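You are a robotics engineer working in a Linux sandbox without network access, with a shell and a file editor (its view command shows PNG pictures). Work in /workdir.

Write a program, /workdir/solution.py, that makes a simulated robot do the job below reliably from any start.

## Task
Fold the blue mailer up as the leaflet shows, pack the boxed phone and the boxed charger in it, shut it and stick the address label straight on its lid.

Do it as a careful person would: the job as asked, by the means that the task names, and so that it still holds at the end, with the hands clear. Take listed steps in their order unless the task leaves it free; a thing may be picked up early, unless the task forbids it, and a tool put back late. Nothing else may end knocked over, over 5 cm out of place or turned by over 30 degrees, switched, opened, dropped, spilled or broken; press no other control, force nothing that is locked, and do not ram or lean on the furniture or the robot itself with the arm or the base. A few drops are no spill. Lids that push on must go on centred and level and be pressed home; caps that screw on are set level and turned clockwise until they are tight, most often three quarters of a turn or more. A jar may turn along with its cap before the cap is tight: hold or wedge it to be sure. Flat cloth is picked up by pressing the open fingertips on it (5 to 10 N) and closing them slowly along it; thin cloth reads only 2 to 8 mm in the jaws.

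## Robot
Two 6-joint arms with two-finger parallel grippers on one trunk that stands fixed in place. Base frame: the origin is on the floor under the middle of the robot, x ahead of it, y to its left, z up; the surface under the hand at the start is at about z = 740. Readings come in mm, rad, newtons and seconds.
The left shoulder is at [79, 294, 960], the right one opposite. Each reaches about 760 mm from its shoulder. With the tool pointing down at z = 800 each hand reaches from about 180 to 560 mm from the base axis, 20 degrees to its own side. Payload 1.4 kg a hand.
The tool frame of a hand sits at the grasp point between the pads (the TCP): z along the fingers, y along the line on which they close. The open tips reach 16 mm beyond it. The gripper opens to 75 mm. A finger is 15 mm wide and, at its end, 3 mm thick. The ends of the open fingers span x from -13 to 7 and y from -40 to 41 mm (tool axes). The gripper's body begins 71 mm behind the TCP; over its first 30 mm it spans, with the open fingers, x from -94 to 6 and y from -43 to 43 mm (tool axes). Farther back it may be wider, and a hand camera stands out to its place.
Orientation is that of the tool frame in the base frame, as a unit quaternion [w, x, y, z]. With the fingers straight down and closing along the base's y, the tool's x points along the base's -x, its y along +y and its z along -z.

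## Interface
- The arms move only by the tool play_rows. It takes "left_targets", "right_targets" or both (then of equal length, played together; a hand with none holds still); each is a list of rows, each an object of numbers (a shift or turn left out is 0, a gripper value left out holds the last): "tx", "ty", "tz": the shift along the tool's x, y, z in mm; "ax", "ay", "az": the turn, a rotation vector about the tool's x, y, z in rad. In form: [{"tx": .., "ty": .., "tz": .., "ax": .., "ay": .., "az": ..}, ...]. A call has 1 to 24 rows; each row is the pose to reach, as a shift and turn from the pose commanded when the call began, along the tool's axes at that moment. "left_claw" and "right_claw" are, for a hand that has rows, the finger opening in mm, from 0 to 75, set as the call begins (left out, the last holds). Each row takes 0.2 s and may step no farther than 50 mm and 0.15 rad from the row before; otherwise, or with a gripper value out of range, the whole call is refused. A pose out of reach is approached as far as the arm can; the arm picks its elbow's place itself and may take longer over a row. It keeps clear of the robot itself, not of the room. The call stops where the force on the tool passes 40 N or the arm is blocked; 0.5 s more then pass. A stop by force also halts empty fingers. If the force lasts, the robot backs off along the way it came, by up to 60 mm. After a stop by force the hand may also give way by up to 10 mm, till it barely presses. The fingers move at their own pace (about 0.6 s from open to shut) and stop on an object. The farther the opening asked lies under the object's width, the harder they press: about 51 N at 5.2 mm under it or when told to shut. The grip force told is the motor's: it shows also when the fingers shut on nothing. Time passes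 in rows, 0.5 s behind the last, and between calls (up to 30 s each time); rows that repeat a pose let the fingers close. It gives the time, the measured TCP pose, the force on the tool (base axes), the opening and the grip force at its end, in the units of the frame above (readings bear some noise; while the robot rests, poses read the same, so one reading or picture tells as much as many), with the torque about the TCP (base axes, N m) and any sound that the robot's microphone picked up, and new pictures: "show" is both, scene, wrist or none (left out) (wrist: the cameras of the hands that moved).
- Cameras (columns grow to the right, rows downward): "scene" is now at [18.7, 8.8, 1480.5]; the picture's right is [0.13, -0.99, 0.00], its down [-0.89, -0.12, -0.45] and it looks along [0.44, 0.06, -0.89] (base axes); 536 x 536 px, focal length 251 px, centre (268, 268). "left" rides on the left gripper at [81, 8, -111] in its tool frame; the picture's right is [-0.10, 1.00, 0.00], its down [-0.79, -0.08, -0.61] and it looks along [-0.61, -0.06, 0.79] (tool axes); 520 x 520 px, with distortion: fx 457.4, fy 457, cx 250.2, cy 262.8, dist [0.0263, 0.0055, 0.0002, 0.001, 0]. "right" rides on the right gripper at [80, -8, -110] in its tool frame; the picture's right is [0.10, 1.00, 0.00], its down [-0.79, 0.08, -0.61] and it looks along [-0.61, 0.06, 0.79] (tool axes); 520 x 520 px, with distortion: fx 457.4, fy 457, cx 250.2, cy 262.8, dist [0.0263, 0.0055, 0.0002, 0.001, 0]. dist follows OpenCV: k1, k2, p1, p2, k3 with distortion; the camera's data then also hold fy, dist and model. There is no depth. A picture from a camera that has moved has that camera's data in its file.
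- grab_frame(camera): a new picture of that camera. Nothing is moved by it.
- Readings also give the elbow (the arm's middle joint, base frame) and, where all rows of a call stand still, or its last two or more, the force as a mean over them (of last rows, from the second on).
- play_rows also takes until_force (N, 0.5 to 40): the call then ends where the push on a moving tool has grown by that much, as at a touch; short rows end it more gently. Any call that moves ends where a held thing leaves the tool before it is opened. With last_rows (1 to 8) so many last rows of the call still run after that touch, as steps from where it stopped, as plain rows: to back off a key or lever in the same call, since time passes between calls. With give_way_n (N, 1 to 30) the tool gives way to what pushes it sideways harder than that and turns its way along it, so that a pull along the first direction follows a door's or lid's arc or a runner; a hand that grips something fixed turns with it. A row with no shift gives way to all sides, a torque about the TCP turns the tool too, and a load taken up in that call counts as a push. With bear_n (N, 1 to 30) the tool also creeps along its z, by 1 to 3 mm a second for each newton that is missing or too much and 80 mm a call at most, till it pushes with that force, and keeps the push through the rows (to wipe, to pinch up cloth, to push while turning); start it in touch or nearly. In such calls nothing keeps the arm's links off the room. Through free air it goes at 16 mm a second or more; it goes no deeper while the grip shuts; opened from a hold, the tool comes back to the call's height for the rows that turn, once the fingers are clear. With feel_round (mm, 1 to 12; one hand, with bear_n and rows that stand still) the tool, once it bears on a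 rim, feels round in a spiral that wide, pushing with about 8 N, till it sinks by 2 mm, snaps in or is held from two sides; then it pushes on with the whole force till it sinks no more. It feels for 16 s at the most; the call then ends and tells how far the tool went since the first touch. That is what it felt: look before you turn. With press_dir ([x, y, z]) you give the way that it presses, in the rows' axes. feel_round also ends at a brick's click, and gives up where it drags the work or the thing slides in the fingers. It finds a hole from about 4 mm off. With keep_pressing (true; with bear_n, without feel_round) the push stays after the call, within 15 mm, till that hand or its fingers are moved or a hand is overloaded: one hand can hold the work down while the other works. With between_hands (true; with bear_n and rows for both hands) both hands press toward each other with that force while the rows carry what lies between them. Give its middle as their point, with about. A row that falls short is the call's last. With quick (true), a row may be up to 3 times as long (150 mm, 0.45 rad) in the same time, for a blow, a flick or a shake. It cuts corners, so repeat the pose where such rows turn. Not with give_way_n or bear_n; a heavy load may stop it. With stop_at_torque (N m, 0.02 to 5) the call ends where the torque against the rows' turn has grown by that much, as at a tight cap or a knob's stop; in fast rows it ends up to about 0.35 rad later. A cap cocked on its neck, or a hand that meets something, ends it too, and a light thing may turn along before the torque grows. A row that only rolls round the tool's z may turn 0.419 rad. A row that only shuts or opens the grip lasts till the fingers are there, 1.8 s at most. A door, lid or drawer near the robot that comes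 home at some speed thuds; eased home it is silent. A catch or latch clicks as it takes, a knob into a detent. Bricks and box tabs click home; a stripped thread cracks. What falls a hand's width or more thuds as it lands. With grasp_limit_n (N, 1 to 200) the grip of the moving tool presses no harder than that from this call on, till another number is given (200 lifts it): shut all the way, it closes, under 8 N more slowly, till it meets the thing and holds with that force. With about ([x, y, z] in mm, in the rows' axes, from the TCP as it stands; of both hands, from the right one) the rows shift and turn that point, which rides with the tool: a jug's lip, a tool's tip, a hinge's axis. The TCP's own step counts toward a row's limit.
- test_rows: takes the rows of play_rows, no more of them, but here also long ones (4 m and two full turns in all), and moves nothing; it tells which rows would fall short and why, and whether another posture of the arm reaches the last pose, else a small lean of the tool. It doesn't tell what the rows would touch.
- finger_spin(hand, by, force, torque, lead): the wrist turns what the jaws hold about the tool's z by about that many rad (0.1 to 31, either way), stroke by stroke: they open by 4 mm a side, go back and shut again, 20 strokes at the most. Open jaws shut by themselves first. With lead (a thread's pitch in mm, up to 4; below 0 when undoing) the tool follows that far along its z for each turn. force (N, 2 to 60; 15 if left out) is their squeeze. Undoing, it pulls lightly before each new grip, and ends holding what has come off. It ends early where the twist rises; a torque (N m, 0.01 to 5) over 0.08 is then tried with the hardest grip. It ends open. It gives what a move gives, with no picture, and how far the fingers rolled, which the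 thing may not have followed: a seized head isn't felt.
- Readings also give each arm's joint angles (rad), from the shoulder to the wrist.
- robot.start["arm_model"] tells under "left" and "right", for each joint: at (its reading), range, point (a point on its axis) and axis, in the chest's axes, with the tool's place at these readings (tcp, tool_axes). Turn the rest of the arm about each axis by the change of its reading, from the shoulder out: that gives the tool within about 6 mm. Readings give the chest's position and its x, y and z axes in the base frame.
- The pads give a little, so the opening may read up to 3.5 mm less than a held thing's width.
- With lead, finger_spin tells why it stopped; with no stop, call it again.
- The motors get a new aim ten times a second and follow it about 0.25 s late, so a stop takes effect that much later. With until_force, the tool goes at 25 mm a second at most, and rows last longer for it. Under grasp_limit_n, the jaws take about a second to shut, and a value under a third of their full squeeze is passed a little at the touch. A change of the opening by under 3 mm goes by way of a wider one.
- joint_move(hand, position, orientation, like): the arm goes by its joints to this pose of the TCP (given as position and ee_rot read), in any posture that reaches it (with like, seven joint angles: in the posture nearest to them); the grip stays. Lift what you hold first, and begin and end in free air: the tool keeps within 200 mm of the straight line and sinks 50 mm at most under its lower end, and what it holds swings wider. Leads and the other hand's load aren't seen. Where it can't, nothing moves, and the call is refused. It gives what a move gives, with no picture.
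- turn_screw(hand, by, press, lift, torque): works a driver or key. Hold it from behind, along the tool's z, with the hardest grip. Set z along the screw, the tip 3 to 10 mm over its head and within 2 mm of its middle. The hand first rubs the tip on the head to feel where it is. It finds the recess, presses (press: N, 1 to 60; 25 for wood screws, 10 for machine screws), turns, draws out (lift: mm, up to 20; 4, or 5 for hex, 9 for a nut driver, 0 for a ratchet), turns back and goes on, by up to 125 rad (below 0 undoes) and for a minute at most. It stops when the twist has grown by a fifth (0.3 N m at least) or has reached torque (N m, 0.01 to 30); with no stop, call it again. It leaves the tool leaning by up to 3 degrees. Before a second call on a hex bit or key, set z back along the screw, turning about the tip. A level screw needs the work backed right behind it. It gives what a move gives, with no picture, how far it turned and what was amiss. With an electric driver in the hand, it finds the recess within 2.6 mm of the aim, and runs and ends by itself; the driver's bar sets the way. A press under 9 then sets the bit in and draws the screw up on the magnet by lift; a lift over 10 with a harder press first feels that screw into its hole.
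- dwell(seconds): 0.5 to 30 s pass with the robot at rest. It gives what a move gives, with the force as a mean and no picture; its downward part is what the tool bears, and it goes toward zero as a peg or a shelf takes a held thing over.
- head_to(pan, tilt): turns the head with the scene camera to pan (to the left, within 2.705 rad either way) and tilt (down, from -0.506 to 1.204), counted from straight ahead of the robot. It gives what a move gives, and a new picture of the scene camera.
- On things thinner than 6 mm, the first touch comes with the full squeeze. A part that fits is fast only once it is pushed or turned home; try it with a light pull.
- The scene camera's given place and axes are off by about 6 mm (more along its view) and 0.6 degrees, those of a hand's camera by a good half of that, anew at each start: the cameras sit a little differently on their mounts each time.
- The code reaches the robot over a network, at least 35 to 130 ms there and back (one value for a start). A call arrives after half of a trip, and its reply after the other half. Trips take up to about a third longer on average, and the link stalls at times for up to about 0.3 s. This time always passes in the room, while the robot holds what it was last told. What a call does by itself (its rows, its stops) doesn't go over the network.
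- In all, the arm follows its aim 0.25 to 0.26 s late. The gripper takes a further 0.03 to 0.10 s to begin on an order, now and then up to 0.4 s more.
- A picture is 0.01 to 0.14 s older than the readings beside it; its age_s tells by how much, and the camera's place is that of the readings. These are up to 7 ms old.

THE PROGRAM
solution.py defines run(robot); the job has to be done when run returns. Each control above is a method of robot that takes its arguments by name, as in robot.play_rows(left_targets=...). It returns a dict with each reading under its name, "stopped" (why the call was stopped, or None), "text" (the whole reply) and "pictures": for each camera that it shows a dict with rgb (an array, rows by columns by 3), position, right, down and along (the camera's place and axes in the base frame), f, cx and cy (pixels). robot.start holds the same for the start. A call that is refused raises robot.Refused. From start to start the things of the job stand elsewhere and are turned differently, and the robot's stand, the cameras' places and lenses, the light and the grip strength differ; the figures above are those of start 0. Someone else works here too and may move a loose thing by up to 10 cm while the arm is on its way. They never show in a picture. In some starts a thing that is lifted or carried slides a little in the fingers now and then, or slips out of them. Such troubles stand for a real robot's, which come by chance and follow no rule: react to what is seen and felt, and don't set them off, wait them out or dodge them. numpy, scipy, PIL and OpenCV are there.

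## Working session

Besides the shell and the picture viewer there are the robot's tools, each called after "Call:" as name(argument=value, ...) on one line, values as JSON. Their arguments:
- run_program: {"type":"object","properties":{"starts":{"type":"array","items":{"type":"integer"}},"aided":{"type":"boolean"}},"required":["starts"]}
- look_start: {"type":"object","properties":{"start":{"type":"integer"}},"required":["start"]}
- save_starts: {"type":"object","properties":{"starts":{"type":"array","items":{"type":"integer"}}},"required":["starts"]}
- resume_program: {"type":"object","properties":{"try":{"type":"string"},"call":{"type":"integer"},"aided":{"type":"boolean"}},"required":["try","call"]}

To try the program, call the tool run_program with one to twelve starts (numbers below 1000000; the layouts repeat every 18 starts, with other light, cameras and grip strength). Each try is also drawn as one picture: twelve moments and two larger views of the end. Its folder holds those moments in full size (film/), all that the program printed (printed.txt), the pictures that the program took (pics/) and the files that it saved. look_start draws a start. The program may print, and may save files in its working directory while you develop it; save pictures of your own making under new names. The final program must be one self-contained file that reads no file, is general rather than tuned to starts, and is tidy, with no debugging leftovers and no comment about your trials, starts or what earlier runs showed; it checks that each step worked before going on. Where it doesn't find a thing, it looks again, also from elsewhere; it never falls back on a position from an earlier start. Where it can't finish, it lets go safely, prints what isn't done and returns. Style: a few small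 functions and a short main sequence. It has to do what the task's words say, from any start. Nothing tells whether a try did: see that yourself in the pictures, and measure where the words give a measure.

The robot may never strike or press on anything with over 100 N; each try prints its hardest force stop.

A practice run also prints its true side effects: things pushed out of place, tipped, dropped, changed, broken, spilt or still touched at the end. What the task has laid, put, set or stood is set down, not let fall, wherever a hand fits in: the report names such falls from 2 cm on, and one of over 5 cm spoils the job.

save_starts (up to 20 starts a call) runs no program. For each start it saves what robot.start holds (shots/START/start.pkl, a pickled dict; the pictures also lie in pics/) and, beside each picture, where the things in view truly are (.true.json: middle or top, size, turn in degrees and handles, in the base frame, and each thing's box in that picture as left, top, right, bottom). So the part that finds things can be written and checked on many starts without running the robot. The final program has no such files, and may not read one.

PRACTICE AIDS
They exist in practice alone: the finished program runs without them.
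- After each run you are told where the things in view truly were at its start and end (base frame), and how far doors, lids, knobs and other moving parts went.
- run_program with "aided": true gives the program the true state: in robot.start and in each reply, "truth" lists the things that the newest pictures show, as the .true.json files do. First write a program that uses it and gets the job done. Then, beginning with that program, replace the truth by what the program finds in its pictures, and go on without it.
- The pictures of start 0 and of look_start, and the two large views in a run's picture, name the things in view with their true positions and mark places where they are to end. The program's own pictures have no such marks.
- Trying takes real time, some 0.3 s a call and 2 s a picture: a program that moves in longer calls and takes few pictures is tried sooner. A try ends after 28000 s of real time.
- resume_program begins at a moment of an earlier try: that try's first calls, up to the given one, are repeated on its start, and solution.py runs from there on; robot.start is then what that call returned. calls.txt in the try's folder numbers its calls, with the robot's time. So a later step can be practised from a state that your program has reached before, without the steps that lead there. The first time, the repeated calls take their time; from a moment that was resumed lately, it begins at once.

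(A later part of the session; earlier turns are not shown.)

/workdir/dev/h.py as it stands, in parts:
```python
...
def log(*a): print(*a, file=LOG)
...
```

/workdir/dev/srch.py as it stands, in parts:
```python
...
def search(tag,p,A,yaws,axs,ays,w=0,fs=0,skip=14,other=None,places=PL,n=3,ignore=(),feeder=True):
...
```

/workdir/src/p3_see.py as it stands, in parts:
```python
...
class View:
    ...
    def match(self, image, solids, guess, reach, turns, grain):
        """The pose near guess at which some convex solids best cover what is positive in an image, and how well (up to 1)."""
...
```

```bash
cd /workdir; cat > dev/jumps.py <<'EOF'
import sys,re,glob,numpy as np
for d in sorted(glob.glob(f'/workdir/runs/{sys.argv[1]}_start*')):
    last=None; o=[]
    for l in open(d+'/log.txt'):
        m=re.match(r' *(\d+) (\S+) +([lr]) .*M\[(\S+) (\S+) (\S+)\]',l)
        if not m: continue
        M=np.array([float(x) for x in m.groups()[3:]])
        if last is not None and 'slide_mailer' not in m[2] and (np.hypot(*(M-last)[:2])>float(sys.argv[2]) or abs((M-last)[2])>float(sys.argv[2])/2): o.append(f"{m[1]}{m[3]} {m[2].replace('step/','')}({(M-last)[0]:.0f},{(M-last)[1]:.0f},{(M-last)[2]:.0f})")
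        last=M
    print(d.split('_')[-1],'; '.join(o))
EOF
python3 dev/jumps.py 089 6; python3 - <<'EOF'
import re,glob
for d in sorted(glob.glob('/workdir/runs/089_start*')):
    o=[];prev=None;k=0
    for l in open(d+'/log.txt'):
        if l.startswith('=== '): k=l.split()[1]
        m=re.search(r'slide_mailer/together:954 +l .*(M\[.*?\])',l)
        if m: o.append((k,m[1]))
    print(d.split('_')[-1],' '.join(f'{o[i][0]}:{o[i][1][1:]}>{o[i+3][1][1:]}' for i in range(0,len(o)-3,4)))
EOF
```

```text
start0 153l fold_front:1075(9,1,-2); 159l fold_front:1077(15,-1,-2); 220l fold_front:1077(16,-2,-2); 277l fold_front:1075(29,-3,-6); 279l fold_front/bear_down:984(9,-2,-2); 282l fold_front:1077(-8,3,2)
start1 238l fold_front:1075(9,-1,-2); 252r slide_good/press:509(-27,13,-2); 323l fold_ear:1113(14,-1,-9); 485l stand_by/travel:456(-7,40,1); 532l stand_by/travel:457(-5,-11,1); 554l stand_by/travel:457(-8,-13,2); 585l stand_by/travel:456(0,44,-1); 610l stand_by/travel:457(-5,-16,-2); 632l stand_by/travel:457(-4,-10,-1); 654l stand_by/travel:457(-4,-11,-2); 686l stand_by/travel:456(0,28,-1); 687l stand_by/travel:457(-7,-10,2)
start13 
start14 113l pry_front:1007(-6,4,0); 195l fold_front:1075(10,1,-3); 228l fold_ear:1113(11,-4,-9); 673l stand_by/travel:457(-1,-21,0); 712r stand_by/travel:457(-1,10,1); 736l stick_label/lay_label:1460(15,1,1); 745l stick_label/smooth_label:1488(10,2,2); 753l stick_label/smooth_label:1490(-15,-1,-0); 759l stick_label/smooth_label:1490(-21,-6,-2); 765l stick_label/smooth_label:1490(-20,-3,-0); 771l stick_label/smooth_label:1490(-18,-2,-2)
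start3 181l fold_front:1075(10,0,-3); 205l fold_ear:1113(13,-3,-9); 286r fold_ear:1113(18,2,12)
start5 227l fold_front:1075(12,1,-3); 276r fold_ear:1113(17,-1,12)
start6 88l pry_front:1006(-5,4,-0); 203l fold_front:1075(11,1,-3); 207l fold_front/bear_down:984(23,-4,-5); 295l fold_front/bear_down:984(20,0,-5); 297l fold_front/bear_down:984(34,-2,-6); 298l fold_front:1077(-11,1,3); 375l fold_front:1075(31,-5,-6); 381l fold_front:1077(12,-3,-3)
start8 171l pry_front:1006(9,-1,-0); 246l fold_front:1075(7,0,-2); 252l fold_front:1077(11,-1,-2); 320l fold_front:1075(10,1,-2); 377r fold_ear:1113(13,1,12); 424r fold_ear:1113(14,2,12)
start0 4:[398 34 -1.0]>[371 33 0.0] 4:[393 32 -3.0]>[374 27 2.0]
start1 0:[463 248 -8.0]>[398 46 6.7] 0:[398 46 7.0]>[367 59 -2.0] 5:[352 67 -9.0]>[367 63 0.0] 5:[384 62 -10.0]>[367 63 1.0] 9:[359 97 1.5]>[359 111 1.3] 9:[357 106 1.6]>[357 117 1.4] 9:[352 106 2.0]>[353 119 1.9] 9:[344 146 1.0]>[348 133 -6.7] 9:[343 117 -9.0]>[347 128 -8.0] 9:[343 118 -9.0]>[347 130 -8.3]
start13 0:[410 77 -10.0]>[377 41 1.0]
start14 0:[403 11 -21.0]>[371 18 2.0] 5:[389 10 -12.0]>[372 17 5.0] 17:[373 -11 5.2]>[376 25 -0.3]
start3 0:[367 50 -6.0]>[367 -5 0.0] 5:[393 -13 -14.0]>[375 -2 1.0] 6:[394 -1 14.0]>[368 -7 -2.0] 10:[369 -8 -2.1]>[375 38 -2.2]
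start5 0:[419 102 -31.0]>[420 103 -31.0] 0:[372 68 -6.0]>[393 67 6.0]
start6 0:[364 65 33.0]>[358 52 -1.0] 4:[392 48 -12.0]>[389 60 -3.0] 4:[389 60 -3.0]>[365 57 2.0] 4:[420 59 -9.0]>[349 60 4.0] 4:[349 60 4.0]>[371 64 -2.0]
start8 0:[440 92 20.0]>[411 34 10.8] 0:[411 34 11.0]>[362 36 -2.0] 0:[360 37 -2.0]>[378 33 3.0] 4:[401 31 -3.9]>[363 30 1.0] 6:[390 33 9.0]>[364 32 -3.0] 6:[378 36 9.0]>[361 37 0.0] 8:[360 37 0.0]>[370 35 1.0]
```

```bash
cd /workdir; ls; wc -l src/*
```

```text
dev
pics
runs
shots
solution.py
src
start0
v
      0 src/__pycache__
    289 src/p1_arm.py
    243 src/p2_world.py
    377 src/p3_see.py
    404 src/p4_fold.py
    195 src/p5_pack.py
    135 src/p6_main.py
   1643 total
```

```bash
cd /workdir; cat src/p1_arm.py src/p2_world.py
```

```text
"""Fold a mailer, pack two boxed goods in it, shut it and label it, with two soft-jointed arms.

Lengths are in mm, forces in N, joint angles in rad and all other angles in degrees.
"""
import re
from itertools import product

import cv2
import numpy as np
from scipy.sparse.csgraph import shortest_path
from scipy.spatial.distance import cdist
from scipy.spatial.transform import Rotation

TABLE = 740.
SIDE = {'left': 1, 'right': -1}
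HAND = {1: 'left', -1: 'right'}
OTHER = {'left': 'right', 'right': 'left'}
X, Y, Z = np.eye(3)
NIL = np.zeros(3)


class Trouble(Exception):
    """A step did not go as it should."""


# ---------------------------------------------------------------- frames

def spin(vector):
    return cv2.Rodrigues(np.array(vector, float))[0]


def turn(axis, degrees):
    return spin(axis * np.radians(degrees))


def frame(R=np.eye(3), p=NIL):
    T = np.eye(4)
    T[:3, :3], T[:3, 3] = R, p
    return T


def inv(T):
    return frame(T[:3, :3].T, -T[:3, :3].T @ T[:3, 3])


def apply(T, points):
    return np.asarray(points, float) @ T[:3, :3].T + T[:3, 3]


def shift(T, x=0, y=0, z=0):
    return frame(p=[x, y, z]) @ T


def twist(v):
    return frame(spin(v[3:]), v[:3])


def untwist(T):
    return np.r_[T[:3, 3], Rotation.from_matrix(T[:3, :3]).as_rotvec()]


def blend(A, B, t):
    return frame(A[:3, :3] @ spin(untwist(inv(A) @ B)[3:] * t), A[:3, 3] + t * (B[:3, 3] - A[:3, 3]))


def gap(A, B):
    """The distance and the angle (rad) between two frames."""
    return np.linalg.norm(untwist(inv(A) @ B).reshape(2, 3), axis=1)


def on_table(x, y, yaw=0):
    return frame(turn(Z, yaw), [x, y, TABLE])


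def heading(T):
    return np.degrees(np.arctan2(T[1, 0], T[0, 0]))


def tilt(yaw, to_x=0, to_y=0):
    """Fingers down with the camera looking toward yaw, then the wrist leant toward +x and toward +y."""
    return turn(X, -to_y) @ turn(Y, to_x) @ turn(Z, yaw) @ np.diag([-1., 1, -1])


def at(point, R, jaw=0):
    """The tool frame that puts the fingertips on a point, or the one tip that stands at jaw along the tool's y."""
    return frame(R, point - R @ [0, jaw, 16])


def fractions(count):
    count = int(np.ceil(count - 1e-6))
    return np.arange(1, count + 1) / count


def lookup(key, rows):
    """The other columns of a table, where its first column reads key."""
    columns = np.array(rows, float).T
    return [np.interp(key, columns[0], column) for column in columns[1:]]


# ---------------------------------------------------------------- the arms

Q_MIN = np.array([-2.583, -1.535, .4, -1.535, .035, -2.059])
Q_MAX = np.array([3.019, 2.059, 3.054, 1.535, 3.106, 2.059])
Q_MID = np.array([.4, .6, 1.5, 1., 1.57, 0])
FLANGE = np.array([[0., 0, 1], [0, 1, 0], [-1, 0, 0]])
STIFF = np.array([80, 80, 80, 10, 10, 10]) * 1e3        # N mm / rad
DRAG = np.array([6, 16, 11, 7, 3, 8]) * 1e-3            # how far friction makes each joint lag
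# The error model: joint zeros, flex under weight, gains, backlash, the arm's mount and the camera's mount.
ERROR_SPREAD = np.r_[.01, .013, .013, .055, .03, .05, 0, .001, .002, .005, .007, .004, np.full(6, .004), np.full(6, .001),
                     2.5, 1.5, 2, .003, .003, .002, 4, 4, 4, .004, .004, .003]
ERROR_MEAN = np.r_[np.zeros(6), 0, .0012, .0007, .01, .009, .0035, 0, 0, 0, 0, -.005, 0, -.0027, np.full(5, -.0007), 0, 0, -1, 0, -.016, np.zeros(7)]
# The readings are made to hold at a home pose, so wrong joint zeros show as this shift of the left arm's mount.
HOME_SHIFT = np.array([[0, 0, 0, 235, 0, 0], [284, 0, 0, 0, -162, 41], [0, 0, 0, -42, 0, 0]])
# Balls (x, y, z, radius) that fill one finger and the rest of the hand, in the tool frame.
FINGER = np.array([[0, 1, 12, 5], [-2, 2, 2, 7], [-1, 4, -12, 8], [-18, 4, -12, 9], [-3, 6, -30, 10], [-20, 6, -30, 10],
                   [-36, 6, -31, 10], [-8, 11, -53, 15], [-32, 11, -53, 15], [-56, 11, -55, 15]], float)
PALM = np.array([[x, y, -83, 22] for x in (-12, -44, -76) for y in (-28, 0, 28)]
                + [[-45, -47, -80, 16], [-45, 47, -80, 16], [-44, 0, -125, 33], [-44, 0, -168, 36], [88, 8, -121, 24],
                   [0, 0, -124, 9], [18, 2, -124, 9], [36, 4, -124, 9], [54, 6, -124, 9]], float)


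def chain(hand, q):
    """Joint points, joint axes and the tool frame at joint angles q."""
    s = SIDE[hand]
    R0 = spin(-s * q[0] * Z)
    R3 = R0 @ spin((q[1] + q[2] + q[3] - np.pi / 2) * Y)
    R4 = R3 @ spin(s * (q[4] - np.pi / 2) * Z)
    R5 = R4 @ spin(-s * q[5] * X)
    points = np.cumsum([[60, 300 * s, 960], R0 @ [20, 0, 0], R0 @ spin(q[1] * Y) @ [0, 0, 264],
                        R0 @ spin((q[1] + q[2] - np.pi / 2) * Y) @ [245, 0, 60], R3 @ [74, 0, 0], NIL], axis=0)
    axes = np.array([-s * Z, R0[:, 1], R0[:, 1], R0[:, 1], s * R3[:, 2], -s * R4[:, 0]])
    return points, axes, frame(R5 @ FLANGE, points[5] + R5 @ [166.3, 0, -44])


def fk(hand, q):
    return chain(hand, q)[2]


def ik(hand, T):
    """Joint angles for a tool frame; where the arm is too short, its elbow is overstretched."""
    s = SIDE[hand]
    wrist = apply(T, [-44, 0, -166.3]) - [60, 300 * s, 960]
    bearing = np.arctan2(wrist[1], wrist[0])
    M = spin(-bearing * Z) @ T[:3, :3] @ FLANGE.T
    yaw, pitch = np.arcsin(np.clip(M[1, 0], -1, 1)), np.arctan2(-M[0, 0], -M[2, 0]) + np.pi / 2
    N = spin(-yaw * Z) @ spin(-pitch * Y) @ M
    out, up = np.hypot(*wrist[:2]) - 20 - 74 * np.cos(pitch), wrist[2] + 74 * np.sin(pitch)
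    fore = np.hypot(245, 60)
    cosine = (out ** 2 + up ** 2 - 264 ** 2 - fore ** 2) / (2 * 264 * fore)
    bend = np.arccos(max(cosine, -1)) if cosine < 1 else 1 - cosine
    shoulder = np.arctan2(out, up) - np.arctan2(fore * np.sin(bend), 264 + fore * np.cos(bend))
    elbow = bend + np.arctan2(60, 245)
    return np.array([-s * bearing, shoulder, elbow, pitch + np.pi / 2 - shoulder - elbow, np.pi / 2 + s * yaw,
                     -s * np.arctan2(N[2, 1], N[1, 1])])


def margin(hand, T):
    """How far the nearest joint is from its limit at this tool frame; below 0 when out of reach."""
    q = ik(hand, T)
    return min((q - Q_MIN).min(), (Q_MAX - q).min())


def true_tool(hand, q, way, error):
    """Where the tool truly is at motor angles q, which last ran in the directions way."""
    points, axes, T = chain(hand, q)
    weight = np.zeros(6)
    spots = [*(points[1:4] + points[2:5]) / 2, apply(T, [-35, 0, -115])]
    for spot, mass, n in zip(spots, (1.4, 1., .5, .9), (2, 3, 4, 6)):
        lever = spot - points[:n]
        weight[:n] += mass * 9.81e-3 * (axes[:n, 1] * lever[:, 0] - axes[:n, 0] * lever[:, 1])
    bent = q + error[:6] + error[6:12] * weight + error[12:18] * (q - Q_MID) + error[18:24] * way
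    return frame(p=points[0] + HOME_SHIFT @ error[:6] * [1, SIDE[hand], 1]) @ twist(error[24:30]) @ frame(p=-points[0]) @ fk(hand, bent)


def read_tool(reply, hand):
    return frame(Rotation.from_quat(np.roll(reply[hand + '_ee_rot'], -1)).as_matrix(), reply[hand + '_position'])


class Arm:
    """One arm: where it truly is (pose), where it shall be (goal), and the pose commanded for that (aim)."""

    def __init__(self, hand, reply):
        self.hand, self.error, self.way, self.load = hand, ERROR_MEAN, np.zeros(6), np.zeros((0, 4))
        self.read(reply)
        self.rest(read_tool(reply, hand))

    def read(self, reply):
        self.q = ik(self.hand, read_tool(reply, self.hand))
        self.width, self.grip = reply[self.hand + '_width'], reply[self.hand + '_finger_force']

    def rest(self, aim, sure=True):
        self.aim, self.goal_q, self.wrench, self.sure = aim, ik(self.hand, aim), np.zeros(6), sure
        self.goal = true_tool(self.hand, self.goal_q, self.way, self.error)

    @property
    def pose(self):
        return true_tool(self.hand, self.q, self.way, self.error)

    def motors(self, T):
        q = wanted = ik(self.hand, T)
        for _ in range(3):
            q = q + wanted - ik(self.hand, true_tool(self.hand, q, self.way, self.error))
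        return q

    def command(self, T, wrench):
        """The aim under which the soft joints hold the tool at T while its fingertips exert the wrench."""
        q = self.motors(T)
        self.way = np.clip(self.way + (q - self.goal_q) / 1.5e-3, -1, 1)
        self.goal, self.goal_q, self.wrench = T, q, wrench
        points, axes, tool = chain(self.hand, q)
        give = (np.cross(axes, apply(tool, 16 * Z) - points) @ wrench[:3] + axes @ wrench[3:]) / STIFF
        give /= max(1, *gap(tool, fk(self.hand, q + give)) / [92, .3])
        return fk(self.hand, np.clip(q + DRAG * self.way + give, Q_MIN + .02, Q_MAX - .02))

    def mend(self):
        """The aim that takes out what the joints still miss of their goal."""
        miss = self.goal_q - self.q
        back = (miss * self.way < 0) & (np.abs(miss) > 2e-3)
        step = miss * ((miss * self.way > 0) | back) - 1.6 * DRAG * self.way * back
        self.way = np.where(back, -self.way, self.way)
        return fk(self.hand, np.clip(ik(self.hand, self.aim) + np.clip(step, -.04, .04), Q_MIN + .02, Q_MAX - .02))

    def balls(self, q, width):
        """Balls that fill the arm when its joints truly stand at q: fingers first, the upper arm last."""
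        points, axes, T = chain(self.hand, q)
        jaw = FINGER + [0, width / 2, 0, 0]
        tool = np.vstack([jaw, jaw * [1, -1, 1, 1], self.load, PALM * [1, SIDE[self.hand], 1, 1]])
        links = np.vstack([points[4] + SIDE[self.hand] * 45 * axes[4], np.linspace(points[3], points[2], 7),
                           np.linspace(points[2], points[1], 6)[1:-1]])
        return np.vstack([np.c_[apply(T, tool[:, :3]), tool[:, 3]], np.c_[links, np.full(len(links), 40)]])

    @property
    def shape(self):
        return self.balls(ik(self.hand, self.pose), self.width)


class Rig:
    """Both arms on the robot."""

    def __init__(self, robot):
        self.robot, self.heard = robot, ''
        self.arms = {hand: Arm(hand, robot.start) for hand in SIDE}

    def play(self, rows, **options):
        """Command rows of poses, for one hand or both, in as many steps and calls as the robot needs."""
        steps = [{hand: arm.aim for hand, arm in self.arms.items()}]
        for row in rows:
            last = steps[-1]
            parts = fractions(max(max(1, *gap(last[hand], T) / [49, .148]) for hand, T in row.items()))
            steps += [{**last, **{hand: blend(last[hand], T, part) for hand, T in row.items()}} for part in parts]
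        for k in range(1, len(steps), 24):
            now = steps[k:k + 24]
            targets = {hand + '_targets': [dict(zip(('tx', 'ty', 'tz', 'ax', 'ay', 'az'), untwist(inv(steps[k - 1][hand]) @ step[hand]).tolist()))
                                           for step in now] for hand in rows[0]}
            reply = self.robot.play_rows(**targets, **options)
            self.heard += reply['text']
            reset, short = 'now the measured' in reply['text'], 'out of reach' in reply['text'] and not reply['stopped']
            for hand, arm in self.arms.items():
                arm.read(reply)
                arm.aim = read_tool(reply, hand) if reset or short and hand in rows[0] else now[-1][hand]
            if 'left the tool' in (reply['stopped'] or '') and not short and not any(len(arm.load) for arm in self.arms.values()):
                return self.play(steps[k - 1 + min(len(now), int(re.findall(r'row (\d+)|$', reply['stopped'])[0] or 1)):], **options)
            if short or reply['stopped']:
                for hand in SIDE if reset else rows[0]:
                    self.arms[hand].rest(self.arms[hand].aim, sure=reset)
                raise Trouble(reply['stopped'] or 'an arm could not reach')

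    def move(self, paths, step=10, jaws=None, hold=0, settle=0, grip=200):
        """Take one hand, or both in step, through lists of (true tool frame, wrench), by at most step mm a row."""
        arms, rows = [self.arms[hand] for hand in paths], []
        if min(margin(hand, T) for hand, path in paths.items() for T, _ in path) < -.15:
            raise Trouble('a pose lies beyond the arm')
        for ends in zip(*paths.values()):
            legs = [(arm, arm.goal, arm.wrench, *end) for arm, end in zip(arms, ends)]
            count = max(max(1, *gap(A, B) / [step, min(.13, step / 100)], np.linalg.norm((g - f)[:3]) / 7) for _, A, f, B, g in legs)
            rows += [{arm.hand: arm.command(blend(A, B, t), f + (g - f) * t) for arm, A, f, B, g in legs} for t in fractions(count)]
        options = {} if jaws is None else {'grasp_limit_n': float(grip), **{hand + '_claw': float(jaws) for hand in paths}}
        self.play(rows + rows[-1:] * hold, **options)
        for _ in range(settle):
            self.play([{arm.hand: arm.mend() for arm in arms}])

    def swing(self, hand, T):
        """Go to T by the robot's own joint move, after which the commanded pose is known exactly."""
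        arm = self.arms[hand]
        quaternion = np.roll(Rotation.from_matrix(T[:3, :3]).as_quat(), 1)
        before = arm.q
        arm.read(self.robot.joint_move(hand=hand, position=T[:3, 3].tolist(), orientation=quaternion.tolist()))
        arm.way = np.clip(arm.way + (arm.q - before) / 1.5e-3, -1, 1)
        arm.rest(T)


# ---------------------------------------------------------------- the things

def blank():
    """Each panel's parent, a point of its crease, the way it runs from there, and its outline on the flat blank.

    The mailer's frame lies under the middle of its base, with x toward the lid; the card is 3 mm thick.
    """
    whole = {'base': (None, 0, 1, [(-51.6, 93.2), (51.6, 93.2)]),
             'front': ('base', -51.6, -1, [(-104.2, 3.5), (-107, 8.3), (-114.6, 10.7), (-114.6, 90), (-51.6, 90)]),
             'back': ('base', 51.6, 1, [(51.6, 90), (114.2, 90)]),
             'lid': ('back', 114.2, 1, [(114.2, 82.5), (215, 82.5)]),
             'tuck': ('lid', 215, 1, [(215, 77.3), (251, 77.3), (261, 74.3), (268, 67.3), (271, 57)])}
    panels = {name: (parent, x * X, way * X, np.array(half + [(a, -b) for a, b in half[::-1]]))
              for name, (parent, x, way, half) in whole.items()}
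    for s in (1, -1):
        for name, parent, outline in (
                ('front ear', 'front', [(-112.8, 90), (-111.5, 112), (-98, 137), (-58, 137), (-54.5, 132), (-55, 90)]),
                ('back ear', 'back', [(55, 90), (54.5, 132), (58, 137), (98, 137), (111.5, 112), (112.8, 90)]),
                ('wing', 'lid', [(116, 82.5), (120.3, 97), (127.3, 110.5), (139.5, 124), (158, 136), (188.3, 136), (207.2, 82.5)]),
                ('outer', 'base', [(-53, 93.2), (-53, 156.3), (53, 156.3), (53, 93.2)]),
                ('top', ('outer', s), [(-48.4, 156.3), (-48.2, 163), (48.2, 163), (48.4, 156.3)]),
                ('inner', ('top', s), [(-48.2, 163), (-46, 223.3), (46, 223.3), (48.2, 163)])):
            panels[name, s] = (parent, outline[0][1] * s * Y, s * Y, (np.array(outline) * [1, s])[::s])
    return panels


PANELS = blank()
BOUNDS = np.array([[[*outline.min(0), 0], [*outline.max(0), 3]] for *_, outline in PANELS.values()])
ENDS = {'back': 1, 'front': -1}
SEATED = {'outer': 89.6, 'top': 88, 'inner': 91, 'front ear': 89.4, 'back ear': 89.4}     # the angles of a finished side
GOODS = {'phone': (128, 56, 19), 'charger': (78, 46, 20)}
LABEL, FEEDER_TOP, LID_TOP = (80, 60, 0), 75, 63.5


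def folded(angles):
    """The frame that takes each panel from the flat blank to where it is at these angles."""
    frames = {}
    for name, (parent, point, way, _) in PANELS.items():
        R, pivot = turn(way[1] * X - way[0] * Y, angles.get(name, 0)), point + 1.5 * Z
        frames[name] = frames.get(parent, np.eye(4)) @ frame(R, pivot - R @ pivot)
    return frames


def block(T, low, high, room):
    """A box, from corner low to corner high of frame T, that the arms should pass at a distance of room."""
    return inv(T @ frame(p=np.add(low, high) / 2)), np.subtract(high, low) / 2, room


def stack(blocks):
    return [np.array(column) for column in zip(*blocks)]


def clearance(blocks, balls):
    """For each of the stacked blocks, how much more room the balls leave it than is wanted."""
    frames, halves, wanted = blocks
    beyond = np.abs(frames[:, :3, :3] @ balls[:, :3].T + frames[:, :3, 3:]) - halves[:, :, None]
    return (np.linalg.norm(np.maximum(beyond, 0), axis=1) + np.minimum(beyond.max(1), 0) - balls[:, 3]).min(1) - wanted


class Thing:
    """Something on the table; its pose, once it is found, lies under its middle, with x along its length."""

    def __init__(self, name, size=None):
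        self.name, self.size, self.pose = name, size, None


class Cell(Rig):
    """The arms, and what is known of everything around them."""

    def __init__(self, robot):
        super().__init__(robot)
        self.mailer, self.label = Thing('mailer'), Thing('label', LABEL)
        self.goods = [Thing(name, size) for name, size in GOODS.items()]
        self.angles = dict.fromkeys(list(PANELS)[1:], 0.)
        self.scene_error, self.held, self.seated, self.labelled = np.zeros(6), None, set(), False
        self.corner = self.leaflet = self.front = self.feeder = self.place = None

    def surroundings(self):
        """The robot's own plate and pole, the walls of the room, and the leaflet."""
        return [block(np.eye(4), [-77, -420, 815], [162, 420, 858], 14), block(np.eye(4), [-50, -50, 873], [50, 50, 1500], 50),
                *(block(on_table(*self.corner, yaw), [0, -2000, 0], [500, 2000, 2000], 20) for yaw in (45, -45)),
                block(on_table(self.leaflet, self.corner[1]) @ frame(turn(Y, 22)), [0, -250, 0], [200, 250, 260], 15)]

    def eased(self, hand, T):
        """The tool frame T, leant a little about the fingertips if that keeps the arm off its limits and its surroundings."""
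        def strain(T):
            room = clearance(blocks, arm.balls(ik(hand, T), 40))
            return max(8 - 100 * margin(hand, T), 0) + np.maximum(-10 - room, 0).sum() / 4

        arm, blocks = self.arms[hand], stack(self.surroundings())
        for _ in range(8):
            if strain(T) > 0:
                T = min((at(apply(T, 16 * Z), turn(axis, way) @ T[:3, :3]) for axis in (X, Y, Z) for way in (-2, 2)), key=strain)
        return T

    def blocks(self, without=None):
        blocks = [block(np.eye(4), [-2000, -2000, 0], [2000, 2000, TABLE], 12), *self.surroundings()]
        blocks += [block(self.feeder, [-21, -62, -FEEDER_TOP], [105, 62, 0], 15)] * (without is not self.label)
        blocks += [block(good.pose, np.multiply(good.size, [-.5, -.5, 0]), np.multiply(good.size, [.5, .5, 1]), 12)
                   for good in self.goods if good is not without]
        return blocks + [block(self.mailer.pose @ T, *bounds, 12) for T, bounds in zip(folded(self.angles).values(), BOUNDS)]


# ---------------------------------------------------------------- getting about

FOLDED = -.35, 1.85, 1.4, 1.57, 0       # the joints of an arm that is out of the way, but for the first
# Places to try on a way: so far back along the fingers, then so far ahead, to the hand's own side, and up.
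DETOURS = ((0, 0, 0, 40), (0, 0, 0, 90), (0, 0, 0, 160), (45, 0, 0, 0), (110, 0, 0, 0), (0, 0, 90, 0), (0, -40, 0, 70),
           (30, 0, 130, 60), (30, -80, 40, 110), (30, -60, 200, 40), (60, -40, 120, 170))


class Space:
    """What one arm has to keep clear of."""

    def __init__(self, cell, hand, width, without=None):
        self.hand, self.arm, self.width = hand, cell.arms[hand], width
        self.blocks, self.other = stack(cell.blocks(without)), cell.arms[OTHER[hand]].shape

    def room(self, q):
        """The room that is left to each obstacle, beyond what is wanted, at joint angles q."""
        balls = self.arm.balls(q, self.width)
        apart = cdist(balls[:, :3], self.other[:, :3]) - balls[:, 3:] - self.other[:, 3]
        return np.r_[clearance(self.blocks, balls), apart.min() - 25, apart[2 * len(FINGER):, 2 * len(FINGER):].min() - 50]

    def ease(self, poses, fixed=False):
        """How well the arm reaches all these poses, among all things or the fixed ones: above 0 if it does, 20 at best."""
        reach = 100 * min(margin(self.hand, T) for T in poses) - 4
        return reach - 100 if reach < 0 else min(20, reach, *(self.room(ik(self.hand, T))[:7 if fixed else None].min() + 8 for T in poses))

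    def route(self, start, goal):
        """Joint angles to pass from one tool frame to another: the shortest way that leaves the most room."""
        spots = [shift(T @ frame(p=-back * Z), x, y * SIDE[self.hand], z) for T in (start, goal) for back, x, y, z in DETOURS]
        nodes = np.array([ik(self.hand, T) for T in [start, goal] + [T for T in spots if margin(self.hand, T) > .03]])
        cost, tried = 350 * cdist(nodes, nodes) + 30, set()
        while True:
            came, way = shortest_path(cost, indices=0, return_predecessors=True)[1], [1]
            while way[0]:
                way.insert(0, came[way[0]])
            new = set(zip(way, way[1:])) - tried
            if not new:
                return nodes[way]
            for a, b in new:
                cost[a, b] += 6 * sum((np.minimum(self.room(q), 0) ** 2).sum() for q in between(nodes[a], nodes[b], .055))
            tried |= new


def between(a, b, step):
    return np.linspace(a, b, int(np.linalg.norm(b - a) / step) + 2)[1:]


def travel(cell, hand, T, jaws=None, force=NIL, without=None):
    """Take a hand to T through free air, slowly where it is tight; the jaws change where there is the most room."""
    arm = cell.arms[hand]
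    if margin(hand, T) < -.05:
        raise Trouble(f'a pose lies beyond the {hand} arm')
    if not arm.sure:
        cell.swing(hand, shift(arm.aim, z=15))
    space = Space(cell, hand, max(arm.width, jaws or 0), without)
    nodes = space.route(arm.goal, T)
    joints = [nodes[0]]
    for a, b in zip(nodes, nodes[1:]):
        tight = min(space.room(q).min() for q in between(a, b, .1)) < 10
        joints += [*between(a, b, .06 if tight else .11), b]
    path = [(fk(hand, q), np.r_[force, NIL]) for q in joints[:-1]]
    change = 0 if jaws is None or abs(jaws - arm.width) < 3 else int(np.argmax([min(space.room(q).min(), 15) for q in joints[:-1]]))
    if change:
        cell.move({hand: path[:change]}, step=48)
    cell.move({hand: path[change:]}, step=48, jaws=jaws, hold=max(0, 3 + change - len(path)))


def park(cell, hand):
    travel(cell, hand, fk(hand, [0, *FOLDED]))


def aim_camera(hand, target, R, distance):
    """The tool frame, turned by R, whose camera has the target in plain view at this distance."""
    return frame(R, target - R @ ([81, 8 * SIDE[hand], -111] + distance * np.array([-.45, 0, .89])))


class Hand:
    """A hand that is moved in the frame of a thing; with side -1 that frame is mirrored, left for right."""

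    def __init__(self, cell, name, side=1, thing=None):
        self.cell, self.name, self.arm, self.thing = cell, name, cell.arms[name], thing or cell.mailer
        self.flip = np.diag([1., side, 1, 1])

    def world(self, T):
        return self.cell.eased(self.name, self.thing.pose @ self.flip @ T @ self.flip)

    def local(self, T):
        return self.flip @ inv(self.thing.pose) @ T @ self.flip

    @property
    def pose(self):
        return self.local(self.arm.pose)

    @property
    def goal(self):
        return self.local(self.arm.goal)

    def tip(self, jaw=0):
        return apply(self.pose, [0, jaw, 16])

    def path(self, *items):
        """Poses, each alone or paired with the force (and torque) that the fingertips are to exert, in the base frame."""
        R = (self.thing.pose @ self.flip)[:3, :3]
        pairs = [item if isinstance(item, tuple) else (item, NIL) for item in items]
        return [(self.world(T), np.r_[R @ push[:3], self.flip[1, 1] * R @ np.r_[push, NIL][3:6]]) for T, push in pairs]

    def go(self, *items, **options):
        self.cell.move({self.name: self.path(*items)}, **options)

    def travel(self, T, jaws=None, **options):
        travel(self.cell, self.name, self.world(T), jaws, **options)

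    def press(self, T, push, within=6):
        """Lower the fingertips to T, again if they land too far off, and bear on them."""
        push = np.array(push, float)
        for _ in range(3):
            self.go(shift(T, z=6), step=10, settle=1)
            self.go(shift(T, z=-1), (shift(T, z=-1), .15 * push), (T, .4 * push), (T, push), step=3.5)
            miss = (self.tip() - apply(T, 16 * Z))[:2]
            if np.linalg.norm(miss) < within:
                break
            self.go(T, shift(T, z=12), step=6)
        else:
            self.go(shift(T, z=-1), (T, .4 * push), (T, push), step=3.5)

    def lift(self, height=25):
        self.go(self.pose, shift(self.pose, z=8), shift(self.pose, z=height), step=15)

    def follow(self, T, push, tries=3, **options):
        """Move to T against springy card, pushing harder for what the tips still miss; returns the push."""
        for _ in range(tries):
            self.go((T, push), step=8, **options)
            miss, options = apply(T, 16 * Z) - self.tip(), {}
            if np.linalg.norm(miss) < 2.2:
                break
            push = push + miss * [.22, .22, .4]
            push /= max(1, np.linalg.norm(push) / 12)
        return push
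```

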